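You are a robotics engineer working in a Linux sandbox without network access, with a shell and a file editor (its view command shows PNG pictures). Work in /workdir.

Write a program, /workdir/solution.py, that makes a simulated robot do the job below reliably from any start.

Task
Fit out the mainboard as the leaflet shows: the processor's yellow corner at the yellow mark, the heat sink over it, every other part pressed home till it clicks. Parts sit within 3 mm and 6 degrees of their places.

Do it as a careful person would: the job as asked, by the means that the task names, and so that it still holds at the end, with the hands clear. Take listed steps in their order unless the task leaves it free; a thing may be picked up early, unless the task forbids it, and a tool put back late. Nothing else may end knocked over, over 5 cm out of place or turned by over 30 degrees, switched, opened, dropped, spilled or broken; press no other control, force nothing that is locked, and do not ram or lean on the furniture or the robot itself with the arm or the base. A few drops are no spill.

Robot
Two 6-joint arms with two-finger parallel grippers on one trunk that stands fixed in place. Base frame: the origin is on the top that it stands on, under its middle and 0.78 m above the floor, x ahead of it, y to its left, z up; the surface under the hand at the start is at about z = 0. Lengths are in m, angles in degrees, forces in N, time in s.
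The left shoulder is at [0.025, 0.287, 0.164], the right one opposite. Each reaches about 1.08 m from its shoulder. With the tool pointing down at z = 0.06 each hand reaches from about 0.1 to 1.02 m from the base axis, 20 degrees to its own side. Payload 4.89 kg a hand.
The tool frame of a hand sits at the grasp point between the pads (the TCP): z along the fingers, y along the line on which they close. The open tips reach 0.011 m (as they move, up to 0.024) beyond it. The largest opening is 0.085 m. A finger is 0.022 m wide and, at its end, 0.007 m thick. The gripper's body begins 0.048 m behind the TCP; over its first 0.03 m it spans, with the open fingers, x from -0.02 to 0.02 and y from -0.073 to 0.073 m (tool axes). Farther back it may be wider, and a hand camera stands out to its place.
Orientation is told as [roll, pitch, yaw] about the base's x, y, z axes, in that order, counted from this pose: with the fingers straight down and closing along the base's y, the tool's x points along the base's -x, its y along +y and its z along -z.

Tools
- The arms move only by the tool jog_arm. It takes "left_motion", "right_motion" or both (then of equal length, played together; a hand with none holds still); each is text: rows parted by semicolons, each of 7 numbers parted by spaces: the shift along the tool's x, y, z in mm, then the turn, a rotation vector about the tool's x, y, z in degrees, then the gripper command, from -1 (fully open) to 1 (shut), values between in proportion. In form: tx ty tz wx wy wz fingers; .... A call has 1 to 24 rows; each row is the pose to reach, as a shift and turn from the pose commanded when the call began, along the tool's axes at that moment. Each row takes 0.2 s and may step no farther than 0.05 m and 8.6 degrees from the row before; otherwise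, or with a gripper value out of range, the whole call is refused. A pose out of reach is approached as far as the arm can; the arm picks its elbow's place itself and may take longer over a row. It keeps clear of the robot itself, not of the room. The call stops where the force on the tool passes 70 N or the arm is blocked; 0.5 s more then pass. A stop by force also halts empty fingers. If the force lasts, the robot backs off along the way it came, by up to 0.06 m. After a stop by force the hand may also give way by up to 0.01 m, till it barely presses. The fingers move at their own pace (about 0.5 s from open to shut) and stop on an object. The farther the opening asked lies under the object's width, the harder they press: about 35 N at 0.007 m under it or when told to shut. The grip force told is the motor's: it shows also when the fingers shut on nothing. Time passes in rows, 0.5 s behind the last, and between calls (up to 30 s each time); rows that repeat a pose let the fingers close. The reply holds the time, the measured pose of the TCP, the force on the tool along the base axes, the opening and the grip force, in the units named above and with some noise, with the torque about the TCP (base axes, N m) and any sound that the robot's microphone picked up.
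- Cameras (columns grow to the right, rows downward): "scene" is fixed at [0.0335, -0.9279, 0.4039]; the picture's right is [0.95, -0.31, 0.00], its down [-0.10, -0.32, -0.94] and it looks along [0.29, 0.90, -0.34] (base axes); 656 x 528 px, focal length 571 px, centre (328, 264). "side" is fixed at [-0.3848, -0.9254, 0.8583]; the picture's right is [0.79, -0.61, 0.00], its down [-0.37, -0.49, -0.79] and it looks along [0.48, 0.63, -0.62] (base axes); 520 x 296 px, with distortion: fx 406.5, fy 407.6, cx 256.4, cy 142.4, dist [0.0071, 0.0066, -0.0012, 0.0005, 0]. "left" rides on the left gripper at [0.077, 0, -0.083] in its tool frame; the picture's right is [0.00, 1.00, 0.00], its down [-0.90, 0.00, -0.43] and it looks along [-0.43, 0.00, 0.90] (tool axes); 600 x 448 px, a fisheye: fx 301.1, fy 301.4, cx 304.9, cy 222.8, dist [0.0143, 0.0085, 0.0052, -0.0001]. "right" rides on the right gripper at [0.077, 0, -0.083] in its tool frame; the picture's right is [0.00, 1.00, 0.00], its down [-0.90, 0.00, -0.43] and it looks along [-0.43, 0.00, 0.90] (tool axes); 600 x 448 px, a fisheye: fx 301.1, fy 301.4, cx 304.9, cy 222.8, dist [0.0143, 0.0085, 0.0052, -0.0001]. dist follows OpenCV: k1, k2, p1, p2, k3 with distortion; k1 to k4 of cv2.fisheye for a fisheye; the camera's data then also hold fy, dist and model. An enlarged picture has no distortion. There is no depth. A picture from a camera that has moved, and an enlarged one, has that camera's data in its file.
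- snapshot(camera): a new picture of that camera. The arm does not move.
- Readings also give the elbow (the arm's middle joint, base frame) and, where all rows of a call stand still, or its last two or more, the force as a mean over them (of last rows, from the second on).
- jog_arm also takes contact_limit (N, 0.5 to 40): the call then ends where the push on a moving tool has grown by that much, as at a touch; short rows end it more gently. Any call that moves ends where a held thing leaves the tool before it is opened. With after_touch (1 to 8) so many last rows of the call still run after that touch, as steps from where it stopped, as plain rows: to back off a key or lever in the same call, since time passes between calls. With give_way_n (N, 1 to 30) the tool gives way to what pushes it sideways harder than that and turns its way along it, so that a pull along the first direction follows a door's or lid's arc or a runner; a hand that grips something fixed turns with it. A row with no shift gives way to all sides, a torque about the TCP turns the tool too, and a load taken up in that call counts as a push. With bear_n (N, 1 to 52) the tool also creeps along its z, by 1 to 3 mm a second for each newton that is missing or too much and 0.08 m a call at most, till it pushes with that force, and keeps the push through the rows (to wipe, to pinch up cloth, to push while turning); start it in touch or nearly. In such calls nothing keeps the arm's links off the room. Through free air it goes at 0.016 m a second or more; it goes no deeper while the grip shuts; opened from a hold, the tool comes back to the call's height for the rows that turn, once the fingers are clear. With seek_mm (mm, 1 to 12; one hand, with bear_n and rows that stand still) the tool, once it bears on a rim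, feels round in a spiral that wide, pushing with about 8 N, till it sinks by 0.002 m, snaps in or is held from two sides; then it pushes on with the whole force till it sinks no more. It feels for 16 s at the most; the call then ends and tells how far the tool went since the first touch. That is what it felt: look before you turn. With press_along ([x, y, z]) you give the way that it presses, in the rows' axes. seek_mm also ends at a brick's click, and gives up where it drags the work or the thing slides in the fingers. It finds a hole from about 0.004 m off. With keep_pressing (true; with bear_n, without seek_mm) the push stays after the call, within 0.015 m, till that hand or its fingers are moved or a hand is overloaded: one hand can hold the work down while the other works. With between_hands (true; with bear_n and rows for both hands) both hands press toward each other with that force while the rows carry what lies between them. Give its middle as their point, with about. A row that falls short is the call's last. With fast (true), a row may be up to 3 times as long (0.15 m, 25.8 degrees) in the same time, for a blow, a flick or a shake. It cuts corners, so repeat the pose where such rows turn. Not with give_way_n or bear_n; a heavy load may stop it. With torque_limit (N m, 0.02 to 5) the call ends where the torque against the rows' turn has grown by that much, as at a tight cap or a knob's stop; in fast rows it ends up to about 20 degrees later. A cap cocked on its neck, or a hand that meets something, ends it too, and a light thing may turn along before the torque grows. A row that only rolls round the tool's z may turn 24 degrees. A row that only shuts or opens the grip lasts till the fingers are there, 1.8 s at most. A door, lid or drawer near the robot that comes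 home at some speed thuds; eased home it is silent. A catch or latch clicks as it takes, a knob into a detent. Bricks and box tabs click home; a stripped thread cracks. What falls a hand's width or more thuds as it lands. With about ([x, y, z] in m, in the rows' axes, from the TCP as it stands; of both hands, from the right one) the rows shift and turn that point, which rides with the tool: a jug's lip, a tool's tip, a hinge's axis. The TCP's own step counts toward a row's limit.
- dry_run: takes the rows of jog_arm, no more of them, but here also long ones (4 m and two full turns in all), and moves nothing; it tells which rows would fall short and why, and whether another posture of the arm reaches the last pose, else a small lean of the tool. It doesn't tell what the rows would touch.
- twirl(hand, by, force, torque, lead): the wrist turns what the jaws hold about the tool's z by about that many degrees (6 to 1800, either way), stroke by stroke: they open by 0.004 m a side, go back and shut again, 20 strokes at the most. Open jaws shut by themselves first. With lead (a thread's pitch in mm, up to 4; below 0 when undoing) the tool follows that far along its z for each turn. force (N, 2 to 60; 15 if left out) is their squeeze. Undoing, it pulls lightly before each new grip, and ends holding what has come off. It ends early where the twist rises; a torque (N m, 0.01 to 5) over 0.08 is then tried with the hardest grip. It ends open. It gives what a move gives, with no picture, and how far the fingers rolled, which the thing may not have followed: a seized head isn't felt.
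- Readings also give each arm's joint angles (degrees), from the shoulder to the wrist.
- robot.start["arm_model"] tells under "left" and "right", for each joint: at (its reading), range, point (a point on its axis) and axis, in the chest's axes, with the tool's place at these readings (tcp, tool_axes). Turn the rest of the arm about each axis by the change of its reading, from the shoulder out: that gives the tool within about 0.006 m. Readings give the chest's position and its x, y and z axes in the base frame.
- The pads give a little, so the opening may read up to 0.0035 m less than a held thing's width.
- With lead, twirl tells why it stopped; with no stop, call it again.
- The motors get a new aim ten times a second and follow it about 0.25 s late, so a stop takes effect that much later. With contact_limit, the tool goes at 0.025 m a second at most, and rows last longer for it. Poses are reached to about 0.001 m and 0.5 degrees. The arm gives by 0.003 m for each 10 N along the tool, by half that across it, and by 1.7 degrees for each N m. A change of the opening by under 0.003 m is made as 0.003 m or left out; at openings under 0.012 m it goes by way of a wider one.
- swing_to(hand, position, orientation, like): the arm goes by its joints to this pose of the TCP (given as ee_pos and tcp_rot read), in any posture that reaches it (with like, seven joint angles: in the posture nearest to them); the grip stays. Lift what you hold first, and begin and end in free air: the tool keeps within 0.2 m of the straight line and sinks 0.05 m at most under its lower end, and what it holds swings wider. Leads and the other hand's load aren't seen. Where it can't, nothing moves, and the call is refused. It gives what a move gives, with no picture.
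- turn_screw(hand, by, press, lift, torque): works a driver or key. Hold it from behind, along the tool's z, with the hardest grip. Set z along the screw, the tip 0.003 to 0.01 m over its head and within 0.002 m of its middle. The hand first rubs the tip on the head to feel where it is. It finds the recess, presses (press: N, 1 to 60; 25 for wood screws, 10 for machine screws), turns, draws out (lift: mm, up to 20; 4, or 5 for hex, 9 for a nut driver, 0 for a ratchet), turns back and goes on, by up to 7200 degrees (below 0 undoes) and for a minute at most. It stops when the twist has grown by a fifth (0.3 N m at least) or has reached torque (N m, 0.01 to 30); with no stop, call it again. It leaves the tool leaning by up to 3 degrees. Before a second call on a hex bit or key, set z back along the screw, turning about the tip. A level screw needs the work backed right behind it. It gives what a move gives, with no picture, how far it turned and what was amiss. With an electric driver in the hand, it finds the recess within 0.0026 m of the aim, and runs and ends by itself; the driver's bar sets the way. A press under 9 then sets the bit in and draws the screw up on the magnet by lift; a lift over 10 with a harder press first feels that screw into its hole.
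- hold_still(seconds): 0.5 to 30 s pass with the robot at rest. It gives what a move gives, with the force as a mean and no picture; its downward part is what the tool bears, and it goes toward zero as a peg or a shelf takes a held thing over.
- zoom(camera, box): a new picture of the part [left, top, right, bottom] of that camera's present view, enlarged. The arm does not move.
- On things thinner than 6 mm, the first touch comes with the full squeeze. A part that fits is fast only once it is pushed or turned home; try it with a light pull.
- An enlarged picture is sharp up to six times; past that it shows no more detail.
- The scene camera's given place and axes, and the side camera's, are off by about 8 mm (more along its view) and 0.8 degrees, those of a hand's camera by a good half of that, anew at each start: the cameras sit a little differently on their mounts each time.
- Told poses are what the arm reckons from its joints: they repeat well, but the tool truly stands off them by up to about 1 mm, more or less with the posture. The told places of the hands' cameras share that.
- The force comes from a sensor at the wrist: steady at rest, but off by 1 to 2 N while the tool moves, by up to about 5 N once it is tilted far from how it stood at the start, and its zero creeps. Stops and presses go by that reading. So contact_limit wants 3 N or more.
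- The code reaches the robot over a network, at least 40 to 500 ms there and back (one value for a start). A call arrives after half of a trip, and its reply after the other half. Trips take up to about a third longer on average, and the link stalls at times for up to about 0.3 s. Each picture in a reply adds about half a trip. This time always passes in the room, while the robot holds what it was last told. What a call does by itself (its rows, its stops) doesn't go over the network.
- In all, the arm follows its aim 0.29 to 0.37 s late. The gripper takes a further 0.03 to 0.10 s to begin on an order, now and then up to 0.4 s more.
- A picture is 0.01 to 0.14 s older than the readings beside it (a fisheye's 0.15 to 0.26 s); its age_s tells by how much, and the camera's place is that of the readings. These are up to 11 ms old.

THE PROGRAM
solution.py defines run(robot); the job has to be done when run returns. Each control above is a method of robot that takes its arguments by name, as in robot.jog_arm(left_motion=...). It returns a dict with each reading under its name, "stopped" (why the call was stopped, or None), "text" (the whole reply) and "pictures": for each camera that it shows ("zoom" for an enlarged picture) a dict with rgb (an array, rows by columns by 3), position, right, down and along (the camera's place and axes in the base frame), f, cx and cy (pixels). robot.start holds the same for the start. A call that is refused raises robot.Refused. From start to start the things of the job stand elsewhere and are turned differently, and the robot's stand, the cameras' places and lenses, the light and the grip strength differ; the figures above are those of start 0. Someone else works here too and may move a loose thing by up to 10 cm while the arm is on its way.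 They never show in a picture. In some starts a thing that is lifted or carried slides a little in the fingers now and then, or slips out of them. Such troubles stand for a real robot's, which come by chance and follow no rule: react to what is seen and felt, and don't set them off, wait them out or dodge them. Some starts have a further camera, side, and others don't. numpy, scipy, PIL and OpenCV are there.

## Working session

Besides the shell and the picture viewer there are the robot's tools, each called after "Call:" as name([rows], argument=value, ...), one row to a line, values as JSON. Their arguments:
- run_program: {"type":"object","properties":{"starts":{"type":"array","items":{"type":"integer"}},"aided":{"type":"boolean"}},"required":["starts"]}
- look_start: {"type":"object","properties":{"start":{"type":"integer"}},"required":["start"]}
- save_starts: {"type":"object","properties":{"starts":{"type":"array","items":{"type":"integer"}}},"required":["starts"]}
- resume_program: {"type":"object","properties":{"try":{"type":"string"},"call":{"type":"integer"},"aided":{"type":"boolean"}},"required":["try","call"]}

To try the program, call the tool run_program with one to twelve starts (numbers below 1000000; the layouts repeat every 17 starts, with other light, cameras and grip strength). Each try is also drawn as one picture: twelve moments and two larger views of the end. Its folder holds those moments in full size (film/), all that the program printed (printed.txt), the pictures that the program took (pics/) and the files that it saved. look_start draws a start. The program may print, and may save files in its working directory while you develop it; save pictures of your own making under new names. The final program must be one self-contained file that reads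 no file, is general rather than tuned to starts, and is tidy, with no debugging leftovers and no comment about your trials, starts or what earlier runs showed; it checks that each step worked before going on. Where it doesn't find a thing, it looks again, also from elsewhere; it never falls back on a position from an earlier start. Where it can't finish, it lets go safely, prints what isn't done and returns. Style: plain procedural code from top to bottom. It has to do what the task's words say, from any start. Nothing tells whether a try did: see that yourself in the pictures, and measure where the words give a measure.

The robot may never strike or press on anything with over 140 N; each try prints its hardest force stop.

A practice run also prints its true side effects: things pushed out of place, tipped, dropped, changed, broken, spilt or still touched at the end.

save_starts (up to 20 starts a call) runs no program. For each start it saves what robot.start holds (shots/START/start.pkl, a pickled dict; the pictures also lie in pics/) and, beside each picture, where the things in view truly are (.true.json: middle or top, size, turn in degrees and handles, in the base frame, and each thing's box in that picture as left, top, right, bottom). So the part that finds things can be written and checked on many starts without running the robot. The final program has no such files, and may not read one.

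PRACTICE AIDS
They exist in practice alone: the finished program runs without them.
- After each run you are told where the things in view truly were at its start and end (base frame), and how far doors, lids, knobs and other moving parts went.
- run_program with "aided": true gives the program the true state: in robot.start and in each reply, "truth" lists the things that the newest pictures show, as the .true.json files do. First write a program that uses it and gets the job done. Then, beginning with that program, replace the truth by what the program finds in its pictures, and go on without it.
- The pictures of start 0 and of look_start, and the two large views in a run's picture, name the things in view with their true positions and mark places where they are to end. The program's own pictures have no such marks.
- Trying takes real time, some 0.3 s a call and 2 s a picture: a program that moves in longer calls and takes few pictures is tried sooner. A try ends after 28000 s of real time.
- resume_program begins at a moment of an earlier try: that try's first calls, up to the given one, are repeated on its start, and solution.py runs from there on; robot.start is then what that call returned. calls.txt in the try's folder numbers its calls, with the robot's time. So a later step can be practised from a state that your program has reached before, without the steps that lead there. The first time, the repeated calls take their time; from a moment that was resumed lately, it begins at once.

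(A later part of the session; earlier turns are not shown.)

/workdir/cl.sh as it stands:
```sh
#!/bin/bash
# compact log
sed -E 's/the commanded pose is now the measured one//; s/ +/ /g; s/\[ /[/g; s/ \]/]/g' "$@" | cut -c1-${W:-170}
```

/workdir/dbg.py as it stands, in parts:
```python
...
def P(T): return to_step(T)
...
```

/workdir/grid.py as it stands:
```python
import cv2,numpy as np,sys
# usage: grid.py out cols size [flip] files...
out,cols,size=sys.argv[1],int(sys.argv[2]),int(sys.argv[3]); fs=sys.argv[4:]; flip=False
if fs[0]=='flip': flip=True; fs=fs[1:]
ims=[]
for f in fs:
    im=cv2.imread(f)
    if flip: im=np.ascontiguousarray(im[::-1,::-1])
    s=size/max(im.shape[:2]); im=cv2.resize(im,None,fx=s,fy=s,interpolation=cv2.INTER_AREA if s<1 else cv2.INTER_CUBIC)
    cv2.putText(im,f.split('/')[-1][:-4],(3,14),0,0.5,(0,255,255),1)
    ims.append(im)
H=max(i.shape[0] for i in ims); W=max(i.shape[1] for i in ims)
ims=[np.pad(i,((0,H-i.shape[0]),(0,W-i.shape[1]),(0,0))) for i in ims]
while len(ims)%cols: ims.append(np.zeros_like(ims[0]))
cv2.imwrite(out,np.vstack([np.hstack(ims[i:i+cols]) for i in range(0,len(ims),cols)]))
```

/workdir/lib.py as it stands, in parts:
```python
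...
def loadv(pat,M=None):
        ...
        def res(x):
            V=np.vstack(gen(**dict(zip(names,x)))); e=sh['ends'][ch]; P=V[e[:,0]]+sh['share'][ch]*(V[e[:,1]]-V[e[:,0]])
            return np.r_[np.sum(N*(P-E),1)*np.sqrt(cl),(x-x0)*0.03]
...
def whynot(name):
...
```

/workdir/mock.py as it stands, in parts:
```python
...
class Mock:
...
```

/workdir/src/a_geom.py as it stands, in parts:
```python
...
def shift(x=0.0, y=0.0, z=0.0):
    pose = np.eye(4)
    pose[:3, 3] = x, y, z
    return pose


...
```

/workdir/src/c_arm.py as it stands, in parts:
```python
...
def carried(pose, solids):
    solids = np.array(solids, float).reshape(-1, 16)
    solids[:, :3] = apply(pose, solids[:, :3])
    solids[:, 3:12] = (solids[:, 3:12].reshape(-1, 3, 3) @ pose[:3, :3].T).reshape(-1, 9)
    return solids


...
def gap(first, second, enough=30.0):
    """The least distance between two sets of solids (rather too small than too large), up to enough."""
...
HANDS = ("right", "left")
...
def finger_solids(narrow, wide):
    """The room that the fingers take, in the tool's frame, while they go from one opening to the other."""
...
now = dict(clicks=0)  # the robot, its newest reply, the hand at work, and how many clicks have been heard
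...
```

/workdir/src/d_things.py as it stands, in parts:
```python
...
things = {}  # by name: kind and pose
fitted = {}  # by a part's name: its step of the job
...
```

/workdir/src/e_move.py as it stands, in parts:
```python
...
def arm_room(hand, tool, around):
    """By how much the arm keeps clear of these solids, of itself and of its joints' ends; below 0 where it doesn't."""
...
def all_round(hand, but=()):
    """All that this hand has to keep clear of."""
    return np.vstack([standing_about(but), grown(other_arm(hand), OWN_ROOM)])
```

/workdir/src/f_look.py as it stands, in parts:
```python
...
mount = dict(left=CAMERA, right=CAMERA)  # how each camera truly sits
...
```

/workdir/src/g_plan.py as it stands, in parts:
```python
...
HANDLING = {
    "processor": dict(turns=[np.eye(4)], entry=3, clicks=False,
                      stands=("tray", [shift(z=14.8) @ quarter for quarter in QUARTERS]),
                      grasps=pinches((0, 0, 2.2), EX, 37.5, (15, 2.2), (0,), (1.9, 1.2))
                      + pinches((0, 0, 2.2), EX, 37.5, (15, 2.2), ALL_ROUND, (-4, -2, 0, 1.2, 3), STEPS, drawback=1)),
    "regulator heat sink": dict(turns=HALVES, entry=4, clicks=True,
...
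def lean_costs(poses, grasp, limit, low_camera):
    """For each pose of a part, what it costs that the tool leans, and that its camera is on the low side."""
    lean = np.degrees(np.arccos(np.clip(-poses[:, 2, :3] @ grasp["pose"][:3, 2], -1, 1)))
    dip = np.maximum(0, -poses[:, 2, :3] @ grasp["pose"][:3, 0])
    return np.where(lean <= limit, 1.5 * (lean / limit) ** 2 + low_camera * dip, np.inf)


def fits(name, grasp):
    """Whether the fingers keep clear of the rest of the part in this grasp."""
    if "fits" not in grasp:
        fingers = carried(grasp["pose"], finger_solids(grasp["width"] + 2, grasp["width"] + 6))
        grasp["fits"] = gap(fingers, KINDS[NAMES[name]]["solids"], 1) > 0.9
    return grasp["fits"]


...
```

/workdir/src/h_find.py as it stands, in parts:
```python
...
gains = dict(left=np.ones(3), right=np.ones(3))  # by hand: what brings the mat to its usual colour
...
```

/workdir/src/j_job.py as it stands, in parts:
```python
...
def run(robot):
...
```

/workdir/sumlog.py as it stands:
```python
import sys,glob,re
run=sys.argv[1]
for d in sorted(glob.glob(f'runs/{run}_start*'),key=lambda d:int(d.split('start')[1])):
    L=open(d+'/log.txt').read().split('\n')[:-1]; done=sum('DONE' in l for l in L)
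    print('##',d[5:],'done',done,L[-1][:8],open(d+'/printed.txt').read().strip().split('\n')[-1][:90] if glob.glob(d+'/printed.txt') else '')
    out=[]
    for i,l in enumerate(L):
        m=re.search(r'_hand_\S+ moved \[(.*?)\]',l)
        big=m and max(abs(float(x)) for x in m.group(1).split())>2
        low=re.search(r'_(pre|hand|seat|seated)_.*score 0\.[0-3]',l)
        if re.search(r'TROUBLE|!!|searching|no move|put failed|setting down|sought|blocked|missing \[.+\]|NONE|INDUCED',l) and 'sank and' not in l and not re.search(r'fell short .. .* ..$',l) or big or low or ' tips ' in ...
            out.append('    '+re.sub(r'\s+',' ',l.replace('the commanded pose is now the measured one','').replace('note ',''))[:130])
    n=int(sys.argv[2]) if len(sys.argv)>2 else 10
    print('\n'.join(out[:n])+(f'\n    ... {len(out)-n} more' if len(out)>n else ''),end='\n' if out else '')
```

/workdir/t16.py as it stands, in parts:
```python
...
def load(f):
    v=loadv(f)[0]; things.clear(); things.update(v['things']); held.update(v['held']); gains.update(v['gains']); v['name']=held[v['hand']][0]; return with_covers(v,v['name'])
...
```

Call:
run_program(starts=[10,11,20,33], aided=true)

```text
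start 10: the program ran to its end; ended at 1912 s after 1247 calls; force stops 0; side effects: none; picture: runs/030_start10/film.png
truly, at the start (base frame, m): processor middle [0.271, -0.211, 0.017], turned -90.0 degrees; round heat sink middle [0.478, -0.197, 0.018], turned -93.0 degrees; chipset heat sink middle [0.248, -0.363, 0.017], turned 73.0 degrees; regulator heat sink middle [0.323, -0.238, 0.02], turned -90.0 degrees; regulator heat sink middle [0.247, -0.445, 0.007], turned -99.0 degrees; coin cell middle [0.272, -0.269, 0.017], turned -90.0 degrees; beeper middle [0.33, -0.197, 0.015], turned -159.0 degrees; red memory stick middle [0.257, 0.256, 0.026], turned -90.0 degrees; red memory stick middle [0.256, 0.229, 0.026], turned -90.0 degrees; red memory stick middle [0.256, 0.202, 0.026], turned -90.0 degrees; red memory stick middle [0.256, 0.175, 0.026], turned -90.0 degrees; push pin middle [0.52, -0.071, 0.007], turned -109.0 degrees; push pin middle [0.104, -0.125, 0.007], turned 149.0 degrees; push pin middle [0.509, -0.021, 0.007], turned 170.0 degrees; push pin middle [0.579, -0.365, 0.007], turned -64.0 degrees; processor fan middle [0.471, -0.334, 0.008], turned -44.0 degrees
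truly, at the end (base frame, m): processor middle [0.395, 0.0, 0.019], turned -90.0 degrees; round heat sink middle [0.478, -0.197, 0.018], turned -93.0 degrees; chipset heat sink middle [0.28, -0.08, 0.023], turned 90.0 degrees; regulator heat sink middle [0.46, -0.026, 0.026], turned -90.0 degrees; regulator heat sink middle [0.46, 0.026, 0.026], turned -90.0 degrees; coin cell middle [0.266, -0.026, 0.019], turned -49.0 degrees; beeper middle [0.304, -0.046, 0.022], turned -45.0 degrees; red memory stick middle [0.39, -0.065, 0.032], turned -90.0 degrees; red memory stick middle [0.39, -0.088, 0.032], turned -90.0 degrees; red memory stick middle [0.227, 0.211, 0.026], turned -93.0 degrees; red memory stick middle [0.226, 0.195, 0.027], turned -93.0 degrees; push pin middle [0.52, -0.071, 0.007], turned -109.0 degrees; push pin middle [0.104, -0.125, 0.007], turned 149.0 degrees; push pin middle [0.509, -0.021, 0.007], turned 170.0 degrees; push pin middle [0.579, -0.365, 0.007], turned -64.0 degrees; processor fan middle [0.471, -0.334, 0.008], turned -44.0 degrees
Not done: memory stick, memory stick, round heat sink, push pin, push pin, push pin, push pin, fan, yellow card, blue card

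start 11: the program ran to its end; ended at 1632 s after 969 calls; force stops 0; side effects: none; picture: runs/030_start11/film.png
truly, at the start (base frame, m): processor middle [0.28, -0.245, 0.017], turned -106.0 degrees; round heat sink middle [0.485, -0.243, 0.018], turned -109.0 degrees; chipset heat sink middle [0.269, -0.392, 0.017], turned -75.0 degrees; regulator heat sink middle [0.321, -0.286, 0.02], turned -106.0 degrees; regulator heat sink middle [0.335, -0.456, 0.011], turned 129.0 degrees; coin cell middle [0.264, -0.301, 0.017], turned -106.0 degrees; beeper middle [0.402, -0.196, 0.007], turned -122.0 degrees; red memory stick middle [0.31, 0.286, 0.026], turned -90.0 degrees; red memory stick middle [0.31, 0.259, 0.026], turned -90.0 degrees; red memory stick middle [0.311, 0.232, 0.026], turned -90.0 degrees; red memory stick middle [0.311, 0.205, 0.026], turned -90.0 degrees; push pin middle [0.193, -0.128, 0.007], turned 139.0 degrees; push pin middle [0.67, -0.24, 0.007], turned 76.0 degrees; push pin middle [0.494, -0.395, 0.007], turned -10.0 degrees; push pin middle [0.316, -0.332, 0.015], turned -91.0 degrees; processor fan middle [0.471, -0.475, 0.008], turned -101.0 degrees
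truly, at the end (base frame, m): processor middle [0.395, 0.0, 0.019], turned -90.0 degrees; round heat sink middle [0.395, 0.0, 0.039], turned -90.0 degrees; chipset heat sink middle [0.28, -0.08, 0.023], turned -90.0 degrees; regulator heat sink middle [0.46, 0.026, 0.026], turned -90.0 degrees; regulator heat sink middle [0.46, -0.026, 0.026], turned -90.0 degrees; coin cell middle [0.266, -0.026, 0.019], turned -97.0 degrees; beeper middle [0.304, -0.046, 0.022], turned 115.0 degrees; red memory stick middle [0.39, -0.065, 0.032], turned -90.0 degrees; red memory stick middle [0.39, -0.088, 0.032], turned -90.0 degrees; red memory stick middle [0.39, 0.066, 0.032], turned -90.0 degrees; red memory stick middle [0.39, 0.088, 0.032], turned -90.0 degrees; push pin middle [0.355, 0.04, 0.032], turned 35.0 degrees; push pin middle [0.435, -0.04, 0.032], turned 46.0 degrees; push pin middle [0.355, -0.04, 0.032], turned 79.0 degrees; push pin middle [0.435, 0.04, 0.032], turned -82.0 degrees; processor fan middle [0.395, 0.0, 0.059], turned 0.0 degrees
All parts are fitted.

start 20: the program ran to its end; ended at 1494 s after 1014 calls; force stops 0; side effects: none; picture: runs/030_start20/film.png
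truly, at the start (base frame, m): processor middle [0.28, -0.272, 0.017], turned -90.0 degrees; round heat sink middle [0.504, -0.301, 0.018], turned -54.0 degrees; chipset heat sink middle [0.127, -0.291, 0.009], turned 59.0 degrees; regulator heat sink middle [0.324, -0.223, 0.007], turned -1.0 degrees; regulator heat sink middle [0.331, -0.38, 0.02], turned -90.0 degrees; coin cell middle [0.28, -0.33, 0.017], turned -90.0 degrees; beeper middle [0.167, -0.374, 0.007], turned 23.0 degrees; red memory stick middle [0.233, 0.239, 0.026], turned -78.0 degrees; red memory stick middle [0.238, 0.213, 0.026], turned -78.0 degrees; red memory stick middle [0.244, 0.186, 0.026], turned -78.0 degrees; red memory stick middle [0.249, 0.16, 0.026], turned -78.0 degrees; push pin middle [0.212, -0.287, 0.007], turned 150.0 degrees; push pin middle [0.521, -0.409, 0.007], turned 104.0 degrees; push pin middle [0.446, -0.415, 0.007], turned 47.0 degrees; push pin middle [0.334, -0.275, 0.015], turned 115.0 degrees; processor fan middle [0.396, -0.514, 0.008], turned -127.0 degrees
truly, at the end (base frame, m): processor middle [0.395, -0.05, 0.019], turned -90.0 degrees; round heat sink middle [0.396, -0.05, 0.039], turned -90.0 degrees; chipset heat sink middle [0.28, -0.13, 0.023], turned 90.0 degrees; regulator heat sink middle [0.46, -0.076, 0.026], turned -90.0 degrees; regulator heat sink middle [0.46, -0.024, 0.026], turned -90.0 degrees; coin cell middle [0.266, -0.076, 0.019], turned -79.0 degrees; beeper middle [0.304, -0.096, 0.022], turned -153.0 degrees; red memory stick middle [0.39, -0.116, 0.032], turned -90.0 degrees; red memory stick middle [0.39, 0.038, 0.032], turned -90.0 degrees; red memory stick middle [0.39, 0.015, 0.032], turned -90.0 degrees; red memory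 stick middle [0.39, -0.138, 0.032], turned -90.0 degrees; push pin middle [0.355, -0.01, 0.032], turned 121.0 degrees; push pin middle [0.435, -0.09, 0.032], turned 150.0 degrees; push pin middle [0.435, -0.01, 0.032], turned 33.0 degrees; push pin middle [0.355, -0.09, 0.032], turned 70.0 degrees; processor fan middle [0.396, -0.05, 0.059], turned -90.0 degrees
All parts are fitted.

start 33: the program ran to its end; ended at 1515 s after 1105 calls; force stops 0; side effects: none; picture: runs/030_start33/film.png
truly, at the start (base frame, m): processor middle [0.28, -0.222, 0.017], turned -90.0 degrees; round heat sink middle [0.563, -0.315, 0.018], turned 81.0 degrees; chipset heat sink middle [0.296, -0.365, 0.017], turned -172.0 degrees; regulator heat sink middle [0.356, -0.317, 0.015], turned 50.0 degrees; regulator heat sink middle [0.392, -0.41, 0.011], turned 59.0 degrees; coin cell middle [0.28, -0.28, 0.017], turned -90.0 degrees; beeper middle [0.191, -0.359, 0.007], turned 68.0 degrees; red memory stick middle [0.295, 0.281, 0.026], turned -96.0 degrees; red memory stick middle [0.292, 0.254, 0.026], turned -96.0 degrees; red memory stick middle [0.289, 0.227, 0.026], turned -96.0 degrees; red memory stick middle [0.286, 0.2, 0.026], turned -96.0 degrees; push pin middle [0.404, -0.368, 0.015], turned 56.0 degrees; push pin middle [0.127, -0.174, 0.007], turned 107.0 degrees; push pin middle [0.322, -0.155, 0.007], turned 75.0 degrees; push pin middle [0.393, -0.478, 0.007], turned 62.0 degrees; processor fan middle [0.655, -0.423, 0.008], turned 169.0 degrees
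truly, at the end (base frame, m): processor middle [0.395, 0.0, 0.019], turned -90.0 degrees; round heat sink middle [0.396, 0.0, 0.039], turned 90.0 degrees; chipset heat sink middle [0.28, -0.08, 0.023], turned -90.0 degrees; regulator heat sink middle [0.46, 0.026, 0.026], turned 90.0 degrees; regulator heat sink middle [0.46, -0.026, 0.026], turned -90.0 degrees; coin cell middle [0.266, -0.026, 0.019], turned -67.0 degrees; beeper middle [0.304, -0.046, 0.022], turned 135.0 degrees; red memory stick middle [0.39, -0.066, 0.032], turned -90.0 degrees; red memory stick middle [0.39, 0.088, 0.032], turned -90.0 degrees; red memory stick middle [0.39, 0.065, 0.032], turned -90.0 degrees; red memory stick middle [0.39, -0.088, 0.032], turned -90.0 degrees; push pin middle [0.435, -0.04, 0.032], turned 50.0 degrees; push pin middle [0.435, 0.04, 0.032], turned -133.0 degrees; push pin middle [0.355, -0.04, 0.032], turned 149.0 degrees; push pin middle [0.355, 0.04, 0.032], turned 107.0 degrees; processor fan middle [0.396, 0.0, 0.059], turned 180.0 degrees
Not done: blue card
```

```bash
cd /workdir; python3 sumlog.py 030 22
```

```text
## 030_start10 done 8 [1899] n Not done: memory stick, memory stick, round heat sink, push pin, push pin, push pin, push 
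    [309] !! jog left stopped in row 15 (left hand): the held thing left the tool; [] [160. -19. 100.] []
    [309] put failed stopped in row 15 (left hand): the held thing left the tool; 
    [309] TROUBLE regulator heat sink 1 stopped in row 15 (left hand): the held thing left the tool; 
    [309] searching regulator heat sink 1 0
    [462] 054_seat_board moved [ 0.5 0.3 0. -0. 0. -0. ] score 0.39
    [723] 086_hand_coincell moved [ 0. -0.6 0.7 2.1 0.7 0. ] score 0.52 TRUE- [-0.6 0.7 1.6] tilt 7 before TRUE- [-0.6 0.1 2.2] tilt 7
    [817] 098_seated_stick2 moved [-0.3 0.3 1.6 -0.5 0. 0.1] score 0.35 TRUE- [ 0.4 11.1 13.4] tilt 43
    [817] searching memory stick 2 0
    [849] no move memory stick 2
    [860] == PLAN memory stick 4 NONE cpu 169
    [866] == PLAN memory stick 3 NONE cpu 170
    [903] no move memory stick 3
    [910] == PLAN memory stick 2 NONE cpu 180
    [919] == PLAN memory stick 4 NONE cpu 182
    [925] no move memory stick 3
    [932] == PLAN memory stick 2 NONE cpu 188
    [942] == PLAN memory stick 4 NONE cpu 190
    [991] no move memory stick 2
    [1001] == PLAN memory stick 3 NONE cpu 201
    [1023] no move memory stick 2
    [1032] == PLAN memory stick 3 NONE cpu 208
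    [1056] blocked [228.4 207.6 64. ] F [-0.2 1.5 3.2] w 9.4 touch 
    ... 33 more
## 030_start11 done 18 [1626] n All parts are fitted.
    [623] TROUBLE coin cell not where it was
    [1017] 105_seat_tray moved [-0.3 0.3 0.1 0. 0. 0. ] score 0.39
    [1514] tips [259.1 72.2 89.9] F [-0.6 0.2 -0.5] w 25.2 
    [1611] tips [298.6 47.2 93.5] F [-1. 0. -0.3] w 24.9 
## 030_start20 done 18 [1489] n All parts are fitted.
    [929] 109_hand_pin1 moved [-0.1 0. 0. -0.2 0.3 -0.1] score 0.28 TRUE- [ 1.1 1.3 -0.7] tilt 1 before TRUE- [ 1.1 1.4 -0.6] tilt 1
    [1344] 162_seat_board moved [-0.3 -0.1 0. -0. 0. -0. ] score 0.15
    [1392] tips [259.9 22.7 90.7] F [0.2 0.6 0. ] w 24.4 
    [1476] tips [299.9 -2.5 94. ] F [ 0.4 -0.3 0.8] w 25.2 
## 030_start33 done 17 [1508] n Not done: blue card
    [466] no move beeper
    [553] TROUBLE beeper no way there
    [1428] 182_seat_board moved [-0.2 0. -0. 0. -0. -0. ] score 0.33
    [1463] tips [261. 71.2 90.9] F [ 0.1 0.6 -0.7] w 24.7 
    [1480] no move blue card
    [1501] no move blue card
    [1508] no move blue card
```

```bash
cd /workdir && awk '/DONE memory stick/{f=1} f' runs/030_start10/log.txt | W=175 ./cl.sh | head -48; echo; tail -18 runs/030_start33/log.txt | W=175 ./cl.sh
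```

```text
[795] note DONE memory stick
[801] 095_close_stick2 2 [1.58, 1.58, 1.58] at [257.1 175.2 26.1] up [0. 0. 1.] x [1. -0. -0.] TRUE- [-1.1 -0.2 -0.1] tilt 0
[801] == PLAN memory stick 2 left (1, 0, 0) cost 0.89 to board [-5. -88. 14. 0. 0. 0.] cpu 150
[805] 096_pre_stick2 moved [0.1 0. -0. -0. 0.1 0.] score 0.69 TRUE- [-1.1 -0.2 -0.] tilt 0
[809] down [257.4 175.6 53.9] F [0.2 0.6 0.6] w 15.6 
[810] shut [257.4 175.6 54.] F [0.2 0.2 0.7] w 5.1 
[812] lifted [257.2 175.7 79.] F [-0.5 0.3 0.2] w 0.0 
[812] lost [257.2 175.7 79.] F [-0.5 0.3 0.2] w 0.0 
[812] TEXT: left joints allow a turn about the tool's z of: [200.0, -150.0]
[817] 098_seated_stick2 moved [-0.3 0.3 1.6 -0.5 0. 0.1] score 0.35 TRUE- [0.4 11.1 13.4] tilt 43
[817] note offset [-133.53 263.26 -18.33 -0.68 0.26 -0.23]
[817] note searching memory stick 2 0
[828] 103_close_stick2 4 [1.08, 1.08, 1.07] at [256.5 187.7 24.4] up [0. 0.78 0.63] x [1. -0. -0.] TRUE- [0.5 -0.7 2.6] tilt 43
[841] 104_close_stick2 2 [1.22, 1.19, 1.19] at [257.5 187.8 23.9] up [-0. 0.85 0.53] x [1. -0. 0.] TRUE- [-0.5 -0.8 3.1] tilt 43
[849] 105_close_stick2 2 [1.18, 1.18, 1.18] at [257.3 187.2 25.4] up [0.01 0.77 0.64] x [1. 0. -0.01] TRUE- [-0.3 -0.2 1.6] tilt 43
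[849] note no move memory stick 2
[860] 106_close_stick4 2 [1.54, 1.54, 1.54] at [257. 203.9 26.1] up [0. 0. 1.] x [1. -0. -0.] TRUE- [-1. -0.9 -0.1] tilt 3
[860] == PLAN memory stick 4 NONE cpu 169
[866] 107_close_stick3 2 [1.48, 1.48, 1.48] at [257.4 229.2 26.1] up [0. 0. 1.] x [1. -0. -0.] TRUE- [-1.4 -0.2 -0.1] tilt 0
[866] == PLAN memory stick 3 NONE cpu 170
[878] note nudge [336.91 187.29 25.41 -0. -0. -179.91] [-35. -0.06 0.] -10.24
[882] nudged [302.3 187.4 49.5] F [3.1 0.5 0.4] w 0.0 
[890] 108_close_stick3 2 [1.13, 1.13, 1.13] at [248.6 231.6 26.1] up [-0. -0. 1.] x [-1. 0.07 -0.] TRUE- [-19.6 0.4 -0.1] tilt 0
[896] 109_close_rack 2 [0.76, 0.76, 0.75] at [228.2 219.4 8.] up [-0. -0. 1.] x [-1. 0.07 -0.]
[903] 110_close_stick3 2 [1.11, 1.11, 1.11] at [227.7 206.3 26.] up [-0. -0. 1.] x [1. -0.07 0.] TRUE- [-0.7 -0.3 -0.] tilt 3
[903] note no move memory stick 3
[910] 111_close_stick2 2 [1.2, 1.19, 1.18] at [225.6 190.9 27.2] up [0.05 0.71 0.7] x [1. -0.07 0.] TRUE- [-0.6 -0.9 -0.2] tilt 43
[910] == PLAN memory stick 2 NONE cpu 180
[919] 112_close_stick4 2 [1.72, 1.72, 1.72] at [230.3 233. 26.] up [-0. -0. 1.] x [1. -0.07 0.] TRUE- [-1.3 -1. -0.] tilt 0
[919] == PLAN memory stick 4 NONE cpu 182
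[925] 113_close_stick3 2 [1.0, 1.0, 1.0] at [227.9 206.4 26.] up [-0. -0. 1.] x [1. -0.08 0.] TRUE- [-0.9 -0.4 -0.] tilt 3
[925] note no move memory stick 3
[932] 114_close_stick2 2 [1.15, 1.14, 1.14] at [225.8 190.7 27.3] up [0.05 0.72 0.7] x [1. -0.07 0.01] TRUE- [-0.8 -0.7 -0.3] tilt 43
[932] == PLAN memory stick 2 NONE cpu 188
[942] 115_close_stick4 2 [1.73, 1.72, 1.72] at [230.3 232.7 26.] up [-0. -0. 1.] x [1. -0.07 0.] TRUE- [-1.3 -0.7 -0.] tilt 0
[942] == PLAN memory stick 4 NONE cpu 190
[948] 116_close_stick4 2 [1.7, 1.7, 1.7] at [230.4 232.9 26.] up [-0. -0. 1.] x [1. -0.07 0.] TRUE- [-1.4 -0.9 -0.] tilt 0
[948] == PLAN memory stick 4 left (1, 15, 0) cost 0.91 to board [-5. -88. 14. 0. 0. 0.] cpu 192
[953] 117_pre_stick4 moved [0. -0.3 -0.1 0. 0.1 -0.1] score 0.77 TRUE- [-1.4 -0.6 0.] tilt 0
[957] down [236.2 232.4 53.6] F [0. -0.3 2.] w 14.8 
[958] shut [236.1 232.4 53.5] F [-0.4 -0.4 2.] w 5.1 
[960] lifted [235.8 232.3 78.] F [-0.6 0.3 0.6] w 5.1 
[960] note load 0.8
[966] 119_seat_board moved [-0.1 -0.1 -0.1 -0. -0. 0.] score 0.56
[966] note slid [0.1 0.1 -0.2 0.1 0.1 -0.1] 0.72 342
[966] 120_hand_stick4 moved [-0.4 0. 0.1 -0.1 0.5 0.1] score 0.61 TRUE- [-1. -0.4 -0.1] tilt 0 before TRUE- [-1.4 -0.3 0.] tilt 0
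[970] touch [396.6 -87.7 64.5] F [0.5 -0.3 -0.2] w 5.1 touch [0.1 -0.3 5.1 0.1 0. -0.1]
[972] press [396.3 -87.8 63.9] F [1.1 1.1 7.8] w 5.1 

[1450] open [275.3 126.3 93.2] F [2.6 -2.9 -1.4] w 12.2 
[1459] 184_seated_yellowcard moved [0.4 -0.1 -3.9 -0.3 0.1 -0.1] score 0.74
[1459] note offset [0.46 0.29 1.62 -0.38 -0.07 -0.14]
[1463] tips [261. 71.2 90.9] F [0.1 0.6 -0.7] w 24.7 
[1464] shut [261. 71.2 91.] F [0.2 0.5 -0.1] w 2.7 
[1466] press [261. 71.3 89.6] F [-4.2 0.9 31.1] w 2.7 heard: snap 
[1469] note mending left [-1.49 0.75 12.69 0. -0.5 0.]
[1474] 185_seated_yellowcard moved [-0. 0.2 -1.8 0.1 -0.1 -0.4] score 0.74
[1474] note offset [0.42 0.5 -0.16 -0.25 -0.16 -0.51]
[1474] note DONE yellow card
[1480] 186_close_bluecard 2 [0.97, 0.97, 0.97] at [512.5 114.2 10.2] up [0.99 0.08 -0.12] x [0.12 0.06 0.99]
[1480] note no move blue card
[1491] note nudge [516.51 203.97 10.21 -0. -0. -92.55] [-0.44 -9.99 0.] -1.29
[1494] nudged [515.6 194. 33.6] F [0.2 1.5 -0.7] w 0.0 
[1501] 187_close_bluecard 2 [0.78, 0.78, 0.78] at [512.5 106.9 10.1] up [0.99 0.09 -0.09] x [0.08 0.08 0.99]
[1501] note no move blue card
[1508] 188_close_bluecard 2 [0.92, 0.92, 0.92] at [512.4 107.2 10.] up [0.99 0.08 -0.09] x [0.08 0.07 0.99]
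[1508] note no move blue card
```

```bash
cd /workdir && d=runs/030_start33; ls $d/film | tail -4; python3 grid.py g.png 3 480 $d/186_close_bluecarda.jpg $d/186_close_bluecardb.jpg $d/film/$(ls $d/film | tail -1) runs/030_start10/105_close_stick2a.jpg runs/030_start10/105_close_stick2b.jpg runs/030_start10/114_close_stick2b.jpg; cat lib.py | tail -40
```

```text
08_895s.png
09_1051s.png
10_1301s.png
11_1515s.png
        x=least_squares(res,x,loss='cauchy',f_scale=0.25*reach,max_nfev=8,bounds=(x0-50,x0+50)).x
    r=res(x)[:len(ch)]
    print({k:round(float(v),2) for k,v in zip(names,x)},'score %.2f'%np.mean(cl*np.exp(-(r/.35)**2)))
    return make_shape(gen(**dict(zip(names,x))),1.0)
def placed(pieces,x,y,z=0,yaw=0,T=None):
    M=shift(x,y,z)@turn(EZ,yaw)@(np.eye(4) if T is None else T); return [apply(M,p) for p in pieces]
def load_survey(s,run="013"):
    M=pickle.load(open(f'runs/{run}_start{s}/mount.pk','rb'))
    vs=loadv(f'runs/{run}_start{s}/sur_*.pkl',M)
    for v in vs: v['covers']=np.vstack([v['arms'],carried(v['tool'],finger_solids(v['opening'],v['opening']))])
    return vs
def mosaic(vs,low,high,z,pitch,how='median'):
    g=level_grid(low,high,z,pitch); out=[]
    for v in vs:
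        px=project(v,g); ok=in_picture(v,px); ok&=sample(cmask(v),px/6)<.01
        im=sample(v['rgb'],px).astype('f4'); im[~ok]=np.nan; out.append(im)
    return np.nan_to_num(np.nanmedian(out,axis=0)).astype('u1')
def cmask(v):
    px=level_grid((0,0),(600,600),0,6)[...,:2].reshape(-1,2); eye=v['pose'][:3,3]; r=rays(v,px); r=r*(eye[2]/np.maximum(-r[:,2:],.2))
    return behind(v['covers'],eye+r,eye).reshape(100,100).astype('f4')
def truth(s):
    out=[]
    for f in glob.glob(f'/workdir/shots/{s%17}/pics/*.true.json'):
        for t in json.load(open(f))['things']:
            if not any(t['name']==u['name'] and np.linalg.norm(np.subtract(t['centre'],u['centre']))<.004 for u in out): out.append(t)
    return out
def whynot(name):
    T=things[name]['pose']; k=things[name]['kind']; turns=np.array(HANDLING[k]['turns'])
    if HANDLING[k]['turns'] is SPINS: turns=turn(EZ,heading(T[2,:3]))@turns
    print(name,middle_of(name).round(0),'up',T[2,:3],'z',T[:3,2],'lowest %.1f'%apply(T,KINDS[k]['shape']['corners'])[:,2].min(),{n:round(float(g),1) for n in things if n!=name and (g:=gap(solids_of(name),solids_of(n),25))<25})
    for h in HANDS:
        ar=all_round(h,[name]); best=[]; known={}
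        for g in HANDLING[k]['grasps']:
            if gap(carried(g["pose"], finger_solids(g["width"] + 2, g["width"] + 6)), KINDS[k]['solids'], 1) < 0.9: continue
            for n,t in enumerate(turns):
                if lean_costs((T@t)[None],g,62,0)[0]<9 and abs((T@t@g['pose'])[2,1])<.5:
                    tool=T@t@g['pose']; key=(n,g['way'])
                    if key not in known: known[key]=min(arm_room(h,p,ar) for p in (tool,tool@shift(z=-45)))
                    best.append((min(known[key]/3,gap(carried(tool,finger_solids(g['width'],g['width']+4)),ar,4)-.5),round(known[key]),g['way'],n))
        best.sort(key=lambda b:-b[0]); print('   ',h,[(round(float(b[0]),1),*b[1:]) for b in best[:3]],'ways ok',sorted({b[2][1] for b in best if b[0]>0}))
```

View /workdir/g.png

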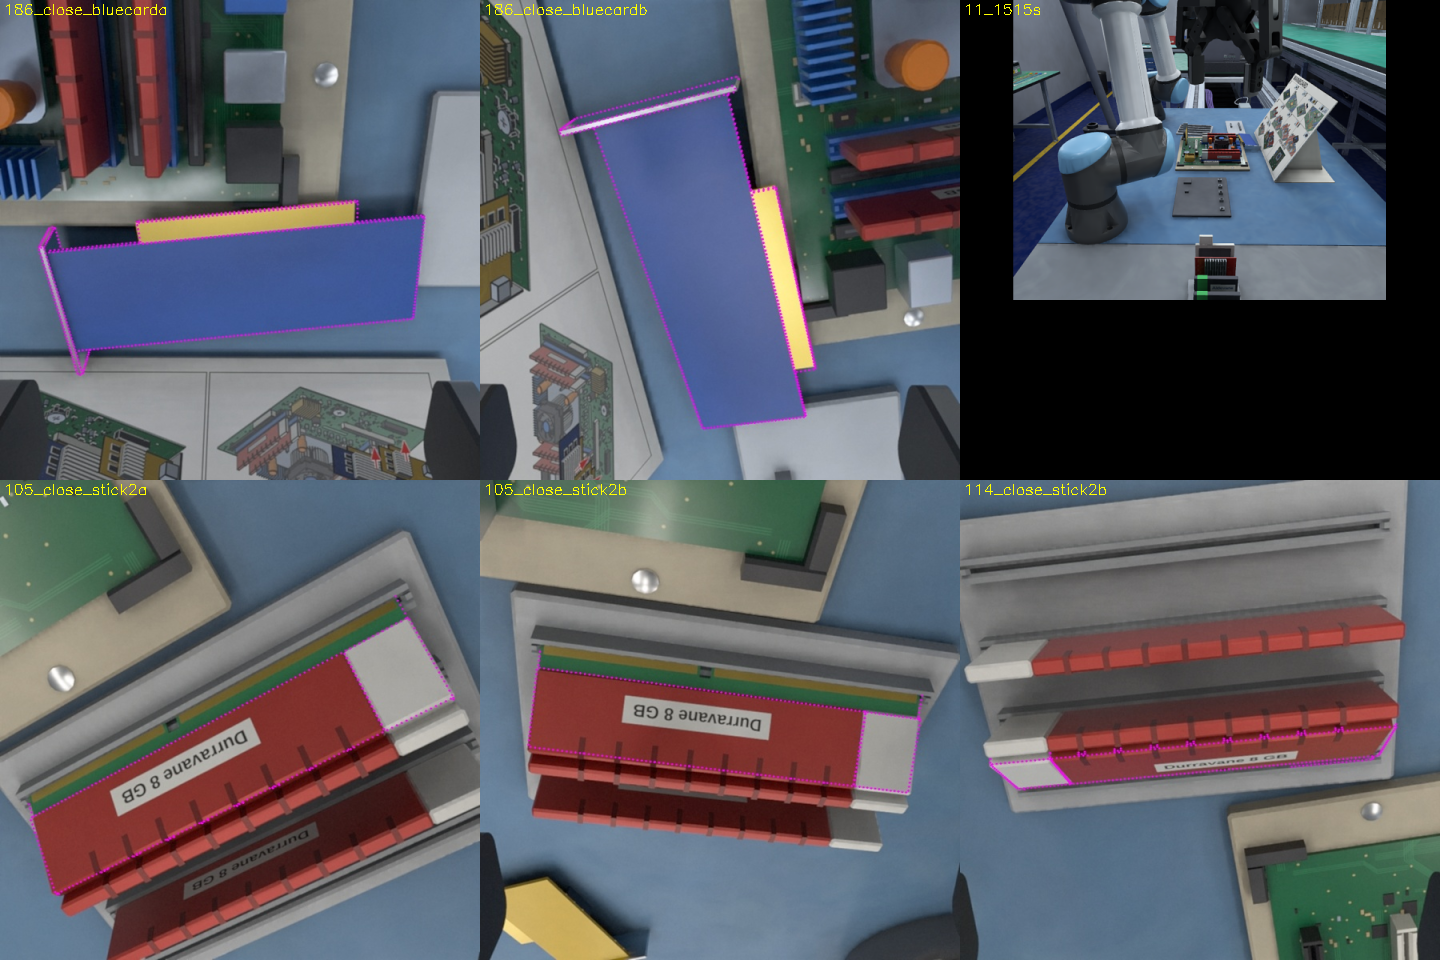

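```bash
cd /workdir && head -22 lib.py; cat t10.py; cat par.sh
```

```text
import glob,os,sys,json
for f in sorted(glob.glob('/workdir/src/*.py')): exec(compile(open(f).read(),f,'exec'))
exec(open('/workdir/dbg.py').read())
def DEBUG(*a):
    if VERB: print(*a)
VERB=True
def loadv(pat,M=None):
    vs=[]
    for f in sorted(glob.glob(pat)):
        v=pickle.load(open(f,'rb')); v['file']=f
        if 'jpg' in v: v['rgb']=np.ascontiguousarray(cv2.imdecode(v.pop('jpg'),1)[:,:,::-1])
        v['told']=v['tool']@CAMERA
        if M is not None: v['pose']=v['tool']@M[v['hand']]
        vs.append(v)
    return vs
def sheet(ims,cols,out='/workdir/v/t.png',size=None):
    if size: ims=[cv2.resize(i,None,fx=size/max(i.shape),fy=size/max(i.shape),interpolation=cv2.INTER_AREA) for i in ims]
    H=max(i.shape[0] for i in ims); W=max(i.shape[1] for i in ims)
    ims=[np.pad(i,((0,H-i.shape[0]+2),(0,W-i.shape[1]+2),(0,0))) for i in ims]
    while len(ims)%cols: ims.append(np.zeros_like(ims[0]))
    cv2.imwrite(out,np.vstack([np.hstack(ims[i:i+cols]) for i in range(0,len(ims),cols)]))
def fit_params(gen,par,views,reaches=(2,1.5,1,.7,.5,.4),spacing=0.7,pervw=0.0):
import time,pickle,sys,glob
for f in sorted(glob.glob('/workdir/src/*.py')): exec(compile(open(f).read(),f,'exec'))
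exec(open('mock.py').read()); np.set_printoptions(suppress=True,precision=2,linewidth=200)
s=int(sys.argv[1]); OUT=[]; G=[None]
def short(n): return n.replace(' heat sink','').replace('memory ','').replace('push ','').replace(' ','')
def DEBUG(tag,*a):
    if tag=='plan':
        name,plan,fx,places=a; OUT.append(f"{short(name)}>{fx and fx[:4]}"+(f"({plan[0][0]}{plan[1]['way'][1]})" if plan else '(NONE)')); G[0]=plan and plan[1]
    elif tag=='note' and a[0] in('TROUBLE','no move','putting back'): OUT.append('!!'+str(a))
def zoom(hand,points): now['robot'].pics+=1; return {}
def fit_thing(name,*a,**k): return things[name]['pose'],1.0
def see_in_hand(hand,aside=False):
    n=held[hand][0]; things[n]['pose']=tool_of(hand)@held[hand][1]
    if aside: t=now['robot'].r['clock']; look_round(OTHER[hand],outline_of(n),n); park(OTHER[hand],ASIDE); now['hand']=hand; OUT.append('aside card %.0f %s'%(now['robot'].r['clock']-t,is_parked(OTHER[hand],ASIDE)))
def find(*a,**k): return True
def filled(*a): return 1
def load_on(h): return 0
def edges_on(*a): return 0
def with_covers(v,n): return v
def outline_view(*a): return 0
def press(hand,*a,**k): now['clicks']+=1
def look_over_bench(): things.update(pickle.load(open(f'runs/013_start{s}/things.pk','rb'))); now['hand']='right'; return []
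_o=opening_of
def opening_of(hand): return max(_o(hand),G[0]['width'] if G[0] and opening_asked[hand]<G[0]["width"]-1 else 0)
_s=slide
def slide(hand,goal,stride=20,**o): return _s(hand,shift(z=(aim_of(hand)-goal)[2,3]-4-HANDLING[NAMES[held[hand][0]]]['entry'])@goal if stride==3 else goal,stride,**o)
_l=look_round
def look_round(hand,points,name=None,count=2,*a):
    v=_l(hand,points,name,count,*a)
    if len(v)<count: OUT.append(f'[{len(v)} views {name} {hand}]')
    return v
_r=route
def route(hand,goal):
    r=_r(hand,goal)
    if r is None and held[hand] and len(sys.argv)>2:
        ar=np.vstack([standing_about(),arm_solids(OTHER[hand])]); st=aim_of(hand)
        print('NOROUTE',hand,st[:3,3],joints_for(hand,st).round(0),'->',goal[:3,3],why(hand,goal,ar)); pickle.dump((things,held,now['reply'],commanded,opening_asked,goal,hand),open('noroute.pk','wb')); sys.exit()
    return r
m=Mock(pickle.load(open(f'shots/{s}/start.pkl','rb'))); t0=time.time(); run(m); print(s,'calls',m.calls,'pics',m.pics,'clock %.0f cpu %.0f'%(m.r['clock'],time.time()-t0),' '.join(o for o in OUT if '>boar' not in o and '>roun' not in o or 'card' in o))
#!/bin/bash
# par.sh script starts...
f=$1; shift; printf '%s\n' "$@" | OMP_NUM_THREADS=1 OPENBLAS_NUM_THREADS=1 xargs -P2 -n1 python3 $f
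```

```bash
cd /workdir && cat >> lib.py <<'EOF'
def restore(run,pk,state=None):
    """State as at a saved picture."""
    exec(open('/workdir/mock.py').read(),globals())
    d=f'/workdir/runs/{run}'; v=loadv(f'{d}/{pk}*.pkl')[0]
    sts=[pickle.load(open(f,'rb')) for f in sorted(glob.glob(d+'/state*.pk'))]
    st=sts[state if state is not None else -1]
    things.clear(); things.update(v['things']); fitted.clear(); fitted.update(st['fitted']); mount.update(st['mount']); gains.update(st['gains'])
    s=int(run.split('start')[1])%17; m=Mock(pickle.load(open(f'/workdir/shots/{s}/start.pkl','rb')))
    now.update(robot=m,reply=m.start,hand=v['hand']); return v
EOF
cat > t20.py <<'EOF'
exec(open('lib.py').read())
restore('030_start33','186_close')
n='blue card'; whynot(n); print(P(things['leaflet']['pose']))
T=things[n]['pose']
for h in HANDS:
    ar=all_round(h,[n]); res={}
    for g in HANDLING[n]['grasps']:
        if not fits(n,g) or not lean_costs(T[None],g,62,0)[0]<9: continue
        tool=T@g['pose']; fr=gap(carried(tool,finger_solids(g['width'],g['width']+4)),ar,4)
        if g['way'] not in res or fr>res[g['way']][0]: res[g['way']]=(round(fr,1),[round(arm_room(h,p,ar)) for p in (tool,tool@shift(z=-45),shift(z=25)@tool)],g['pose'][:3,3].round(0))
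    for k,v in res.items(): print(h,k,v)
EOF
python3 t20.py
```

```text
blue card [513. 114.  10.] up [ 0.99  0.05 -0.12] z [ 0.99  0.08 -0.12] lowest 0.9 {'board': 0.8, 'leaflet': 0.8, 'holder': 2.5, 'memory stick 3': 24.2, 'memory stick 4': 21.7, 'regulator heat sink 1': 21.2}
    right [(-6.1, 18, (2, 0, 0), 0), (-6.1, 18, (2, 0, 1), 0), (-6.2, 18, (2, 0, 0), 0)] ways ok []
    left [(-6.1, 18, (2, 0, 0), 0), (-6.1, 18, (2, 0, 1), 0), (-6.2, 18, (2, 0, 0), 0)] ways ok []
[553.56   2.47   0.66  -0.    -0.     0.11]
right (1, 40, 0) (np.float64(-21.0), [-105, -99, -92], array([ 3., 79., 82.]))
right (1, 40, 1) (np.float64(-21.0), [-105, -99, -92], array([ 3., 79., 82.]))
right (1, 50, 0) (np.float64(-22.2), [-108, -84, -97], array([ 4., 79., 84.]))
right (1, 50, 1) (np.float64(-22.2), [-108, -84, -97], array([ 4., 79., 84.]))
right (1, 60, 0) (np.float64(-27.2), [-109, -81, -89], array([ 8., 79., 83.]))
right (1, 60, 1) (np.float64(-27.2), [-109, -65, -89], array([ 8., 79., 83.]))
right (1, 70, 0) (np.float64(-18.8), [-61, -74, -53], array([ 8., 79., 74.]))
right (1, 70, 1) (np.float64(-18.8), [-61, -62, -50], array([ 8., 79., 74.]))
right (1, 80, 0) (np.float64(-9.8), [-40, -53, -40], array([16., 79., 74.]))
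right (1, 80, 1) (np.float64(-9.8), [-28, -21, -22], array([16., 79., 74.]))
right (1, 90, 0) (np.float64(-7.1), [-39, -46, -49], array([18., 79., 70.]))
right (1, 90, 1) (np.float64(-7.1), [-23, -9, -12], array([18., 79., 70.]))
right (1, 100, 0) (np.float64(-7.7), [-38, -17, -27], array([19., 79., 68.]))
right (1, 100, 1) (np.float64(-7.7), [-3, 18, 7], array([19., 79., 68.]))
right (1, 110, 0) (np.float64(-6.7), [-13, 14, -3], array([19., 79., 64.]))
right (1, 110, 1) (np.float64(-6.7), [17, 18, 18], array([19., 79., 64.]))
right (2, 0, 0) (np.float64(-5.6), [18, 18, 18], array([18., -0., 29.]))
right (2, 0, 1) (np.float64(-5.6), [18, 18, 18], array([18., -0., 29.]))
left (1, 40, 0) (np.float64(-21.0), [-92, -97, -92], array([ 3., 79., 82.]))
left (1, 40, 1) (np.float64(-21.0), [-92, -97, -92], array([ 3., 79., 82.]))
left (1, 50, 0) (np.float64(-22.2), [-108, -84, -97], array([ 4., 79., 84.]))
left (1, 50, 1) (np.float64(-22.2), [-108, -84, -97], array([ 4., 79., 84.]))
left (1, 60, 0) (np.float64(-27.2), [-109, -81, -91], array([ 8., 79., 83.]))
left (1, 60, 1) (np.float64(-27.2), [-109, -67, -91], array([ 8., 79., 83.]))
left (1, 70, 0) (np.float64(-18.8), [-61, -74, -53], array([ 8., 79., 74.]))
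left (1, 70, 1) (np.float64(-18.8), [-61, -62, -50], array([ 8., 79., 74.]))
left (1, 80, 0) (np.float64(-9.8), [-40, -53, -40], array([16., 79., 74.]))
left (1, 80, 1) (np.float64(-9.8), [-28, -21, -22], array([16., 79., 74.]))
left (1, 90, 0) (np.float64(-7.1), [-39, -46, -49], array([18., 79., 70.]))
left (1, 90, 1) (np.float64(-7.1), [-23, -9, -12], array([18., 79., 70.]))
left (1, 100, 0) (np.float64(-7.7), [-38, -17, -27], array([19., 79., 68.]))
left (1, 100, 1) (np.float64(-7.7), [-3, 18, 7], array([19., 79., 68.]))
left (1, 110, 0) (np.float64(-6.7), [-13, 14, -3], array([19., 79., 64.]))
left (1, 110, 1) (np.float64(-6.7), [17, 18, 18], array([19., 79., 64.]))
left (2, 0, 0) (np.float64(-5.6), [18, 18, 18], array([18., -0., 29.]))
left (2, 0, 1) (np.float64(-5.6), [18, 18, 18], array([18., -0., 29.]))
```

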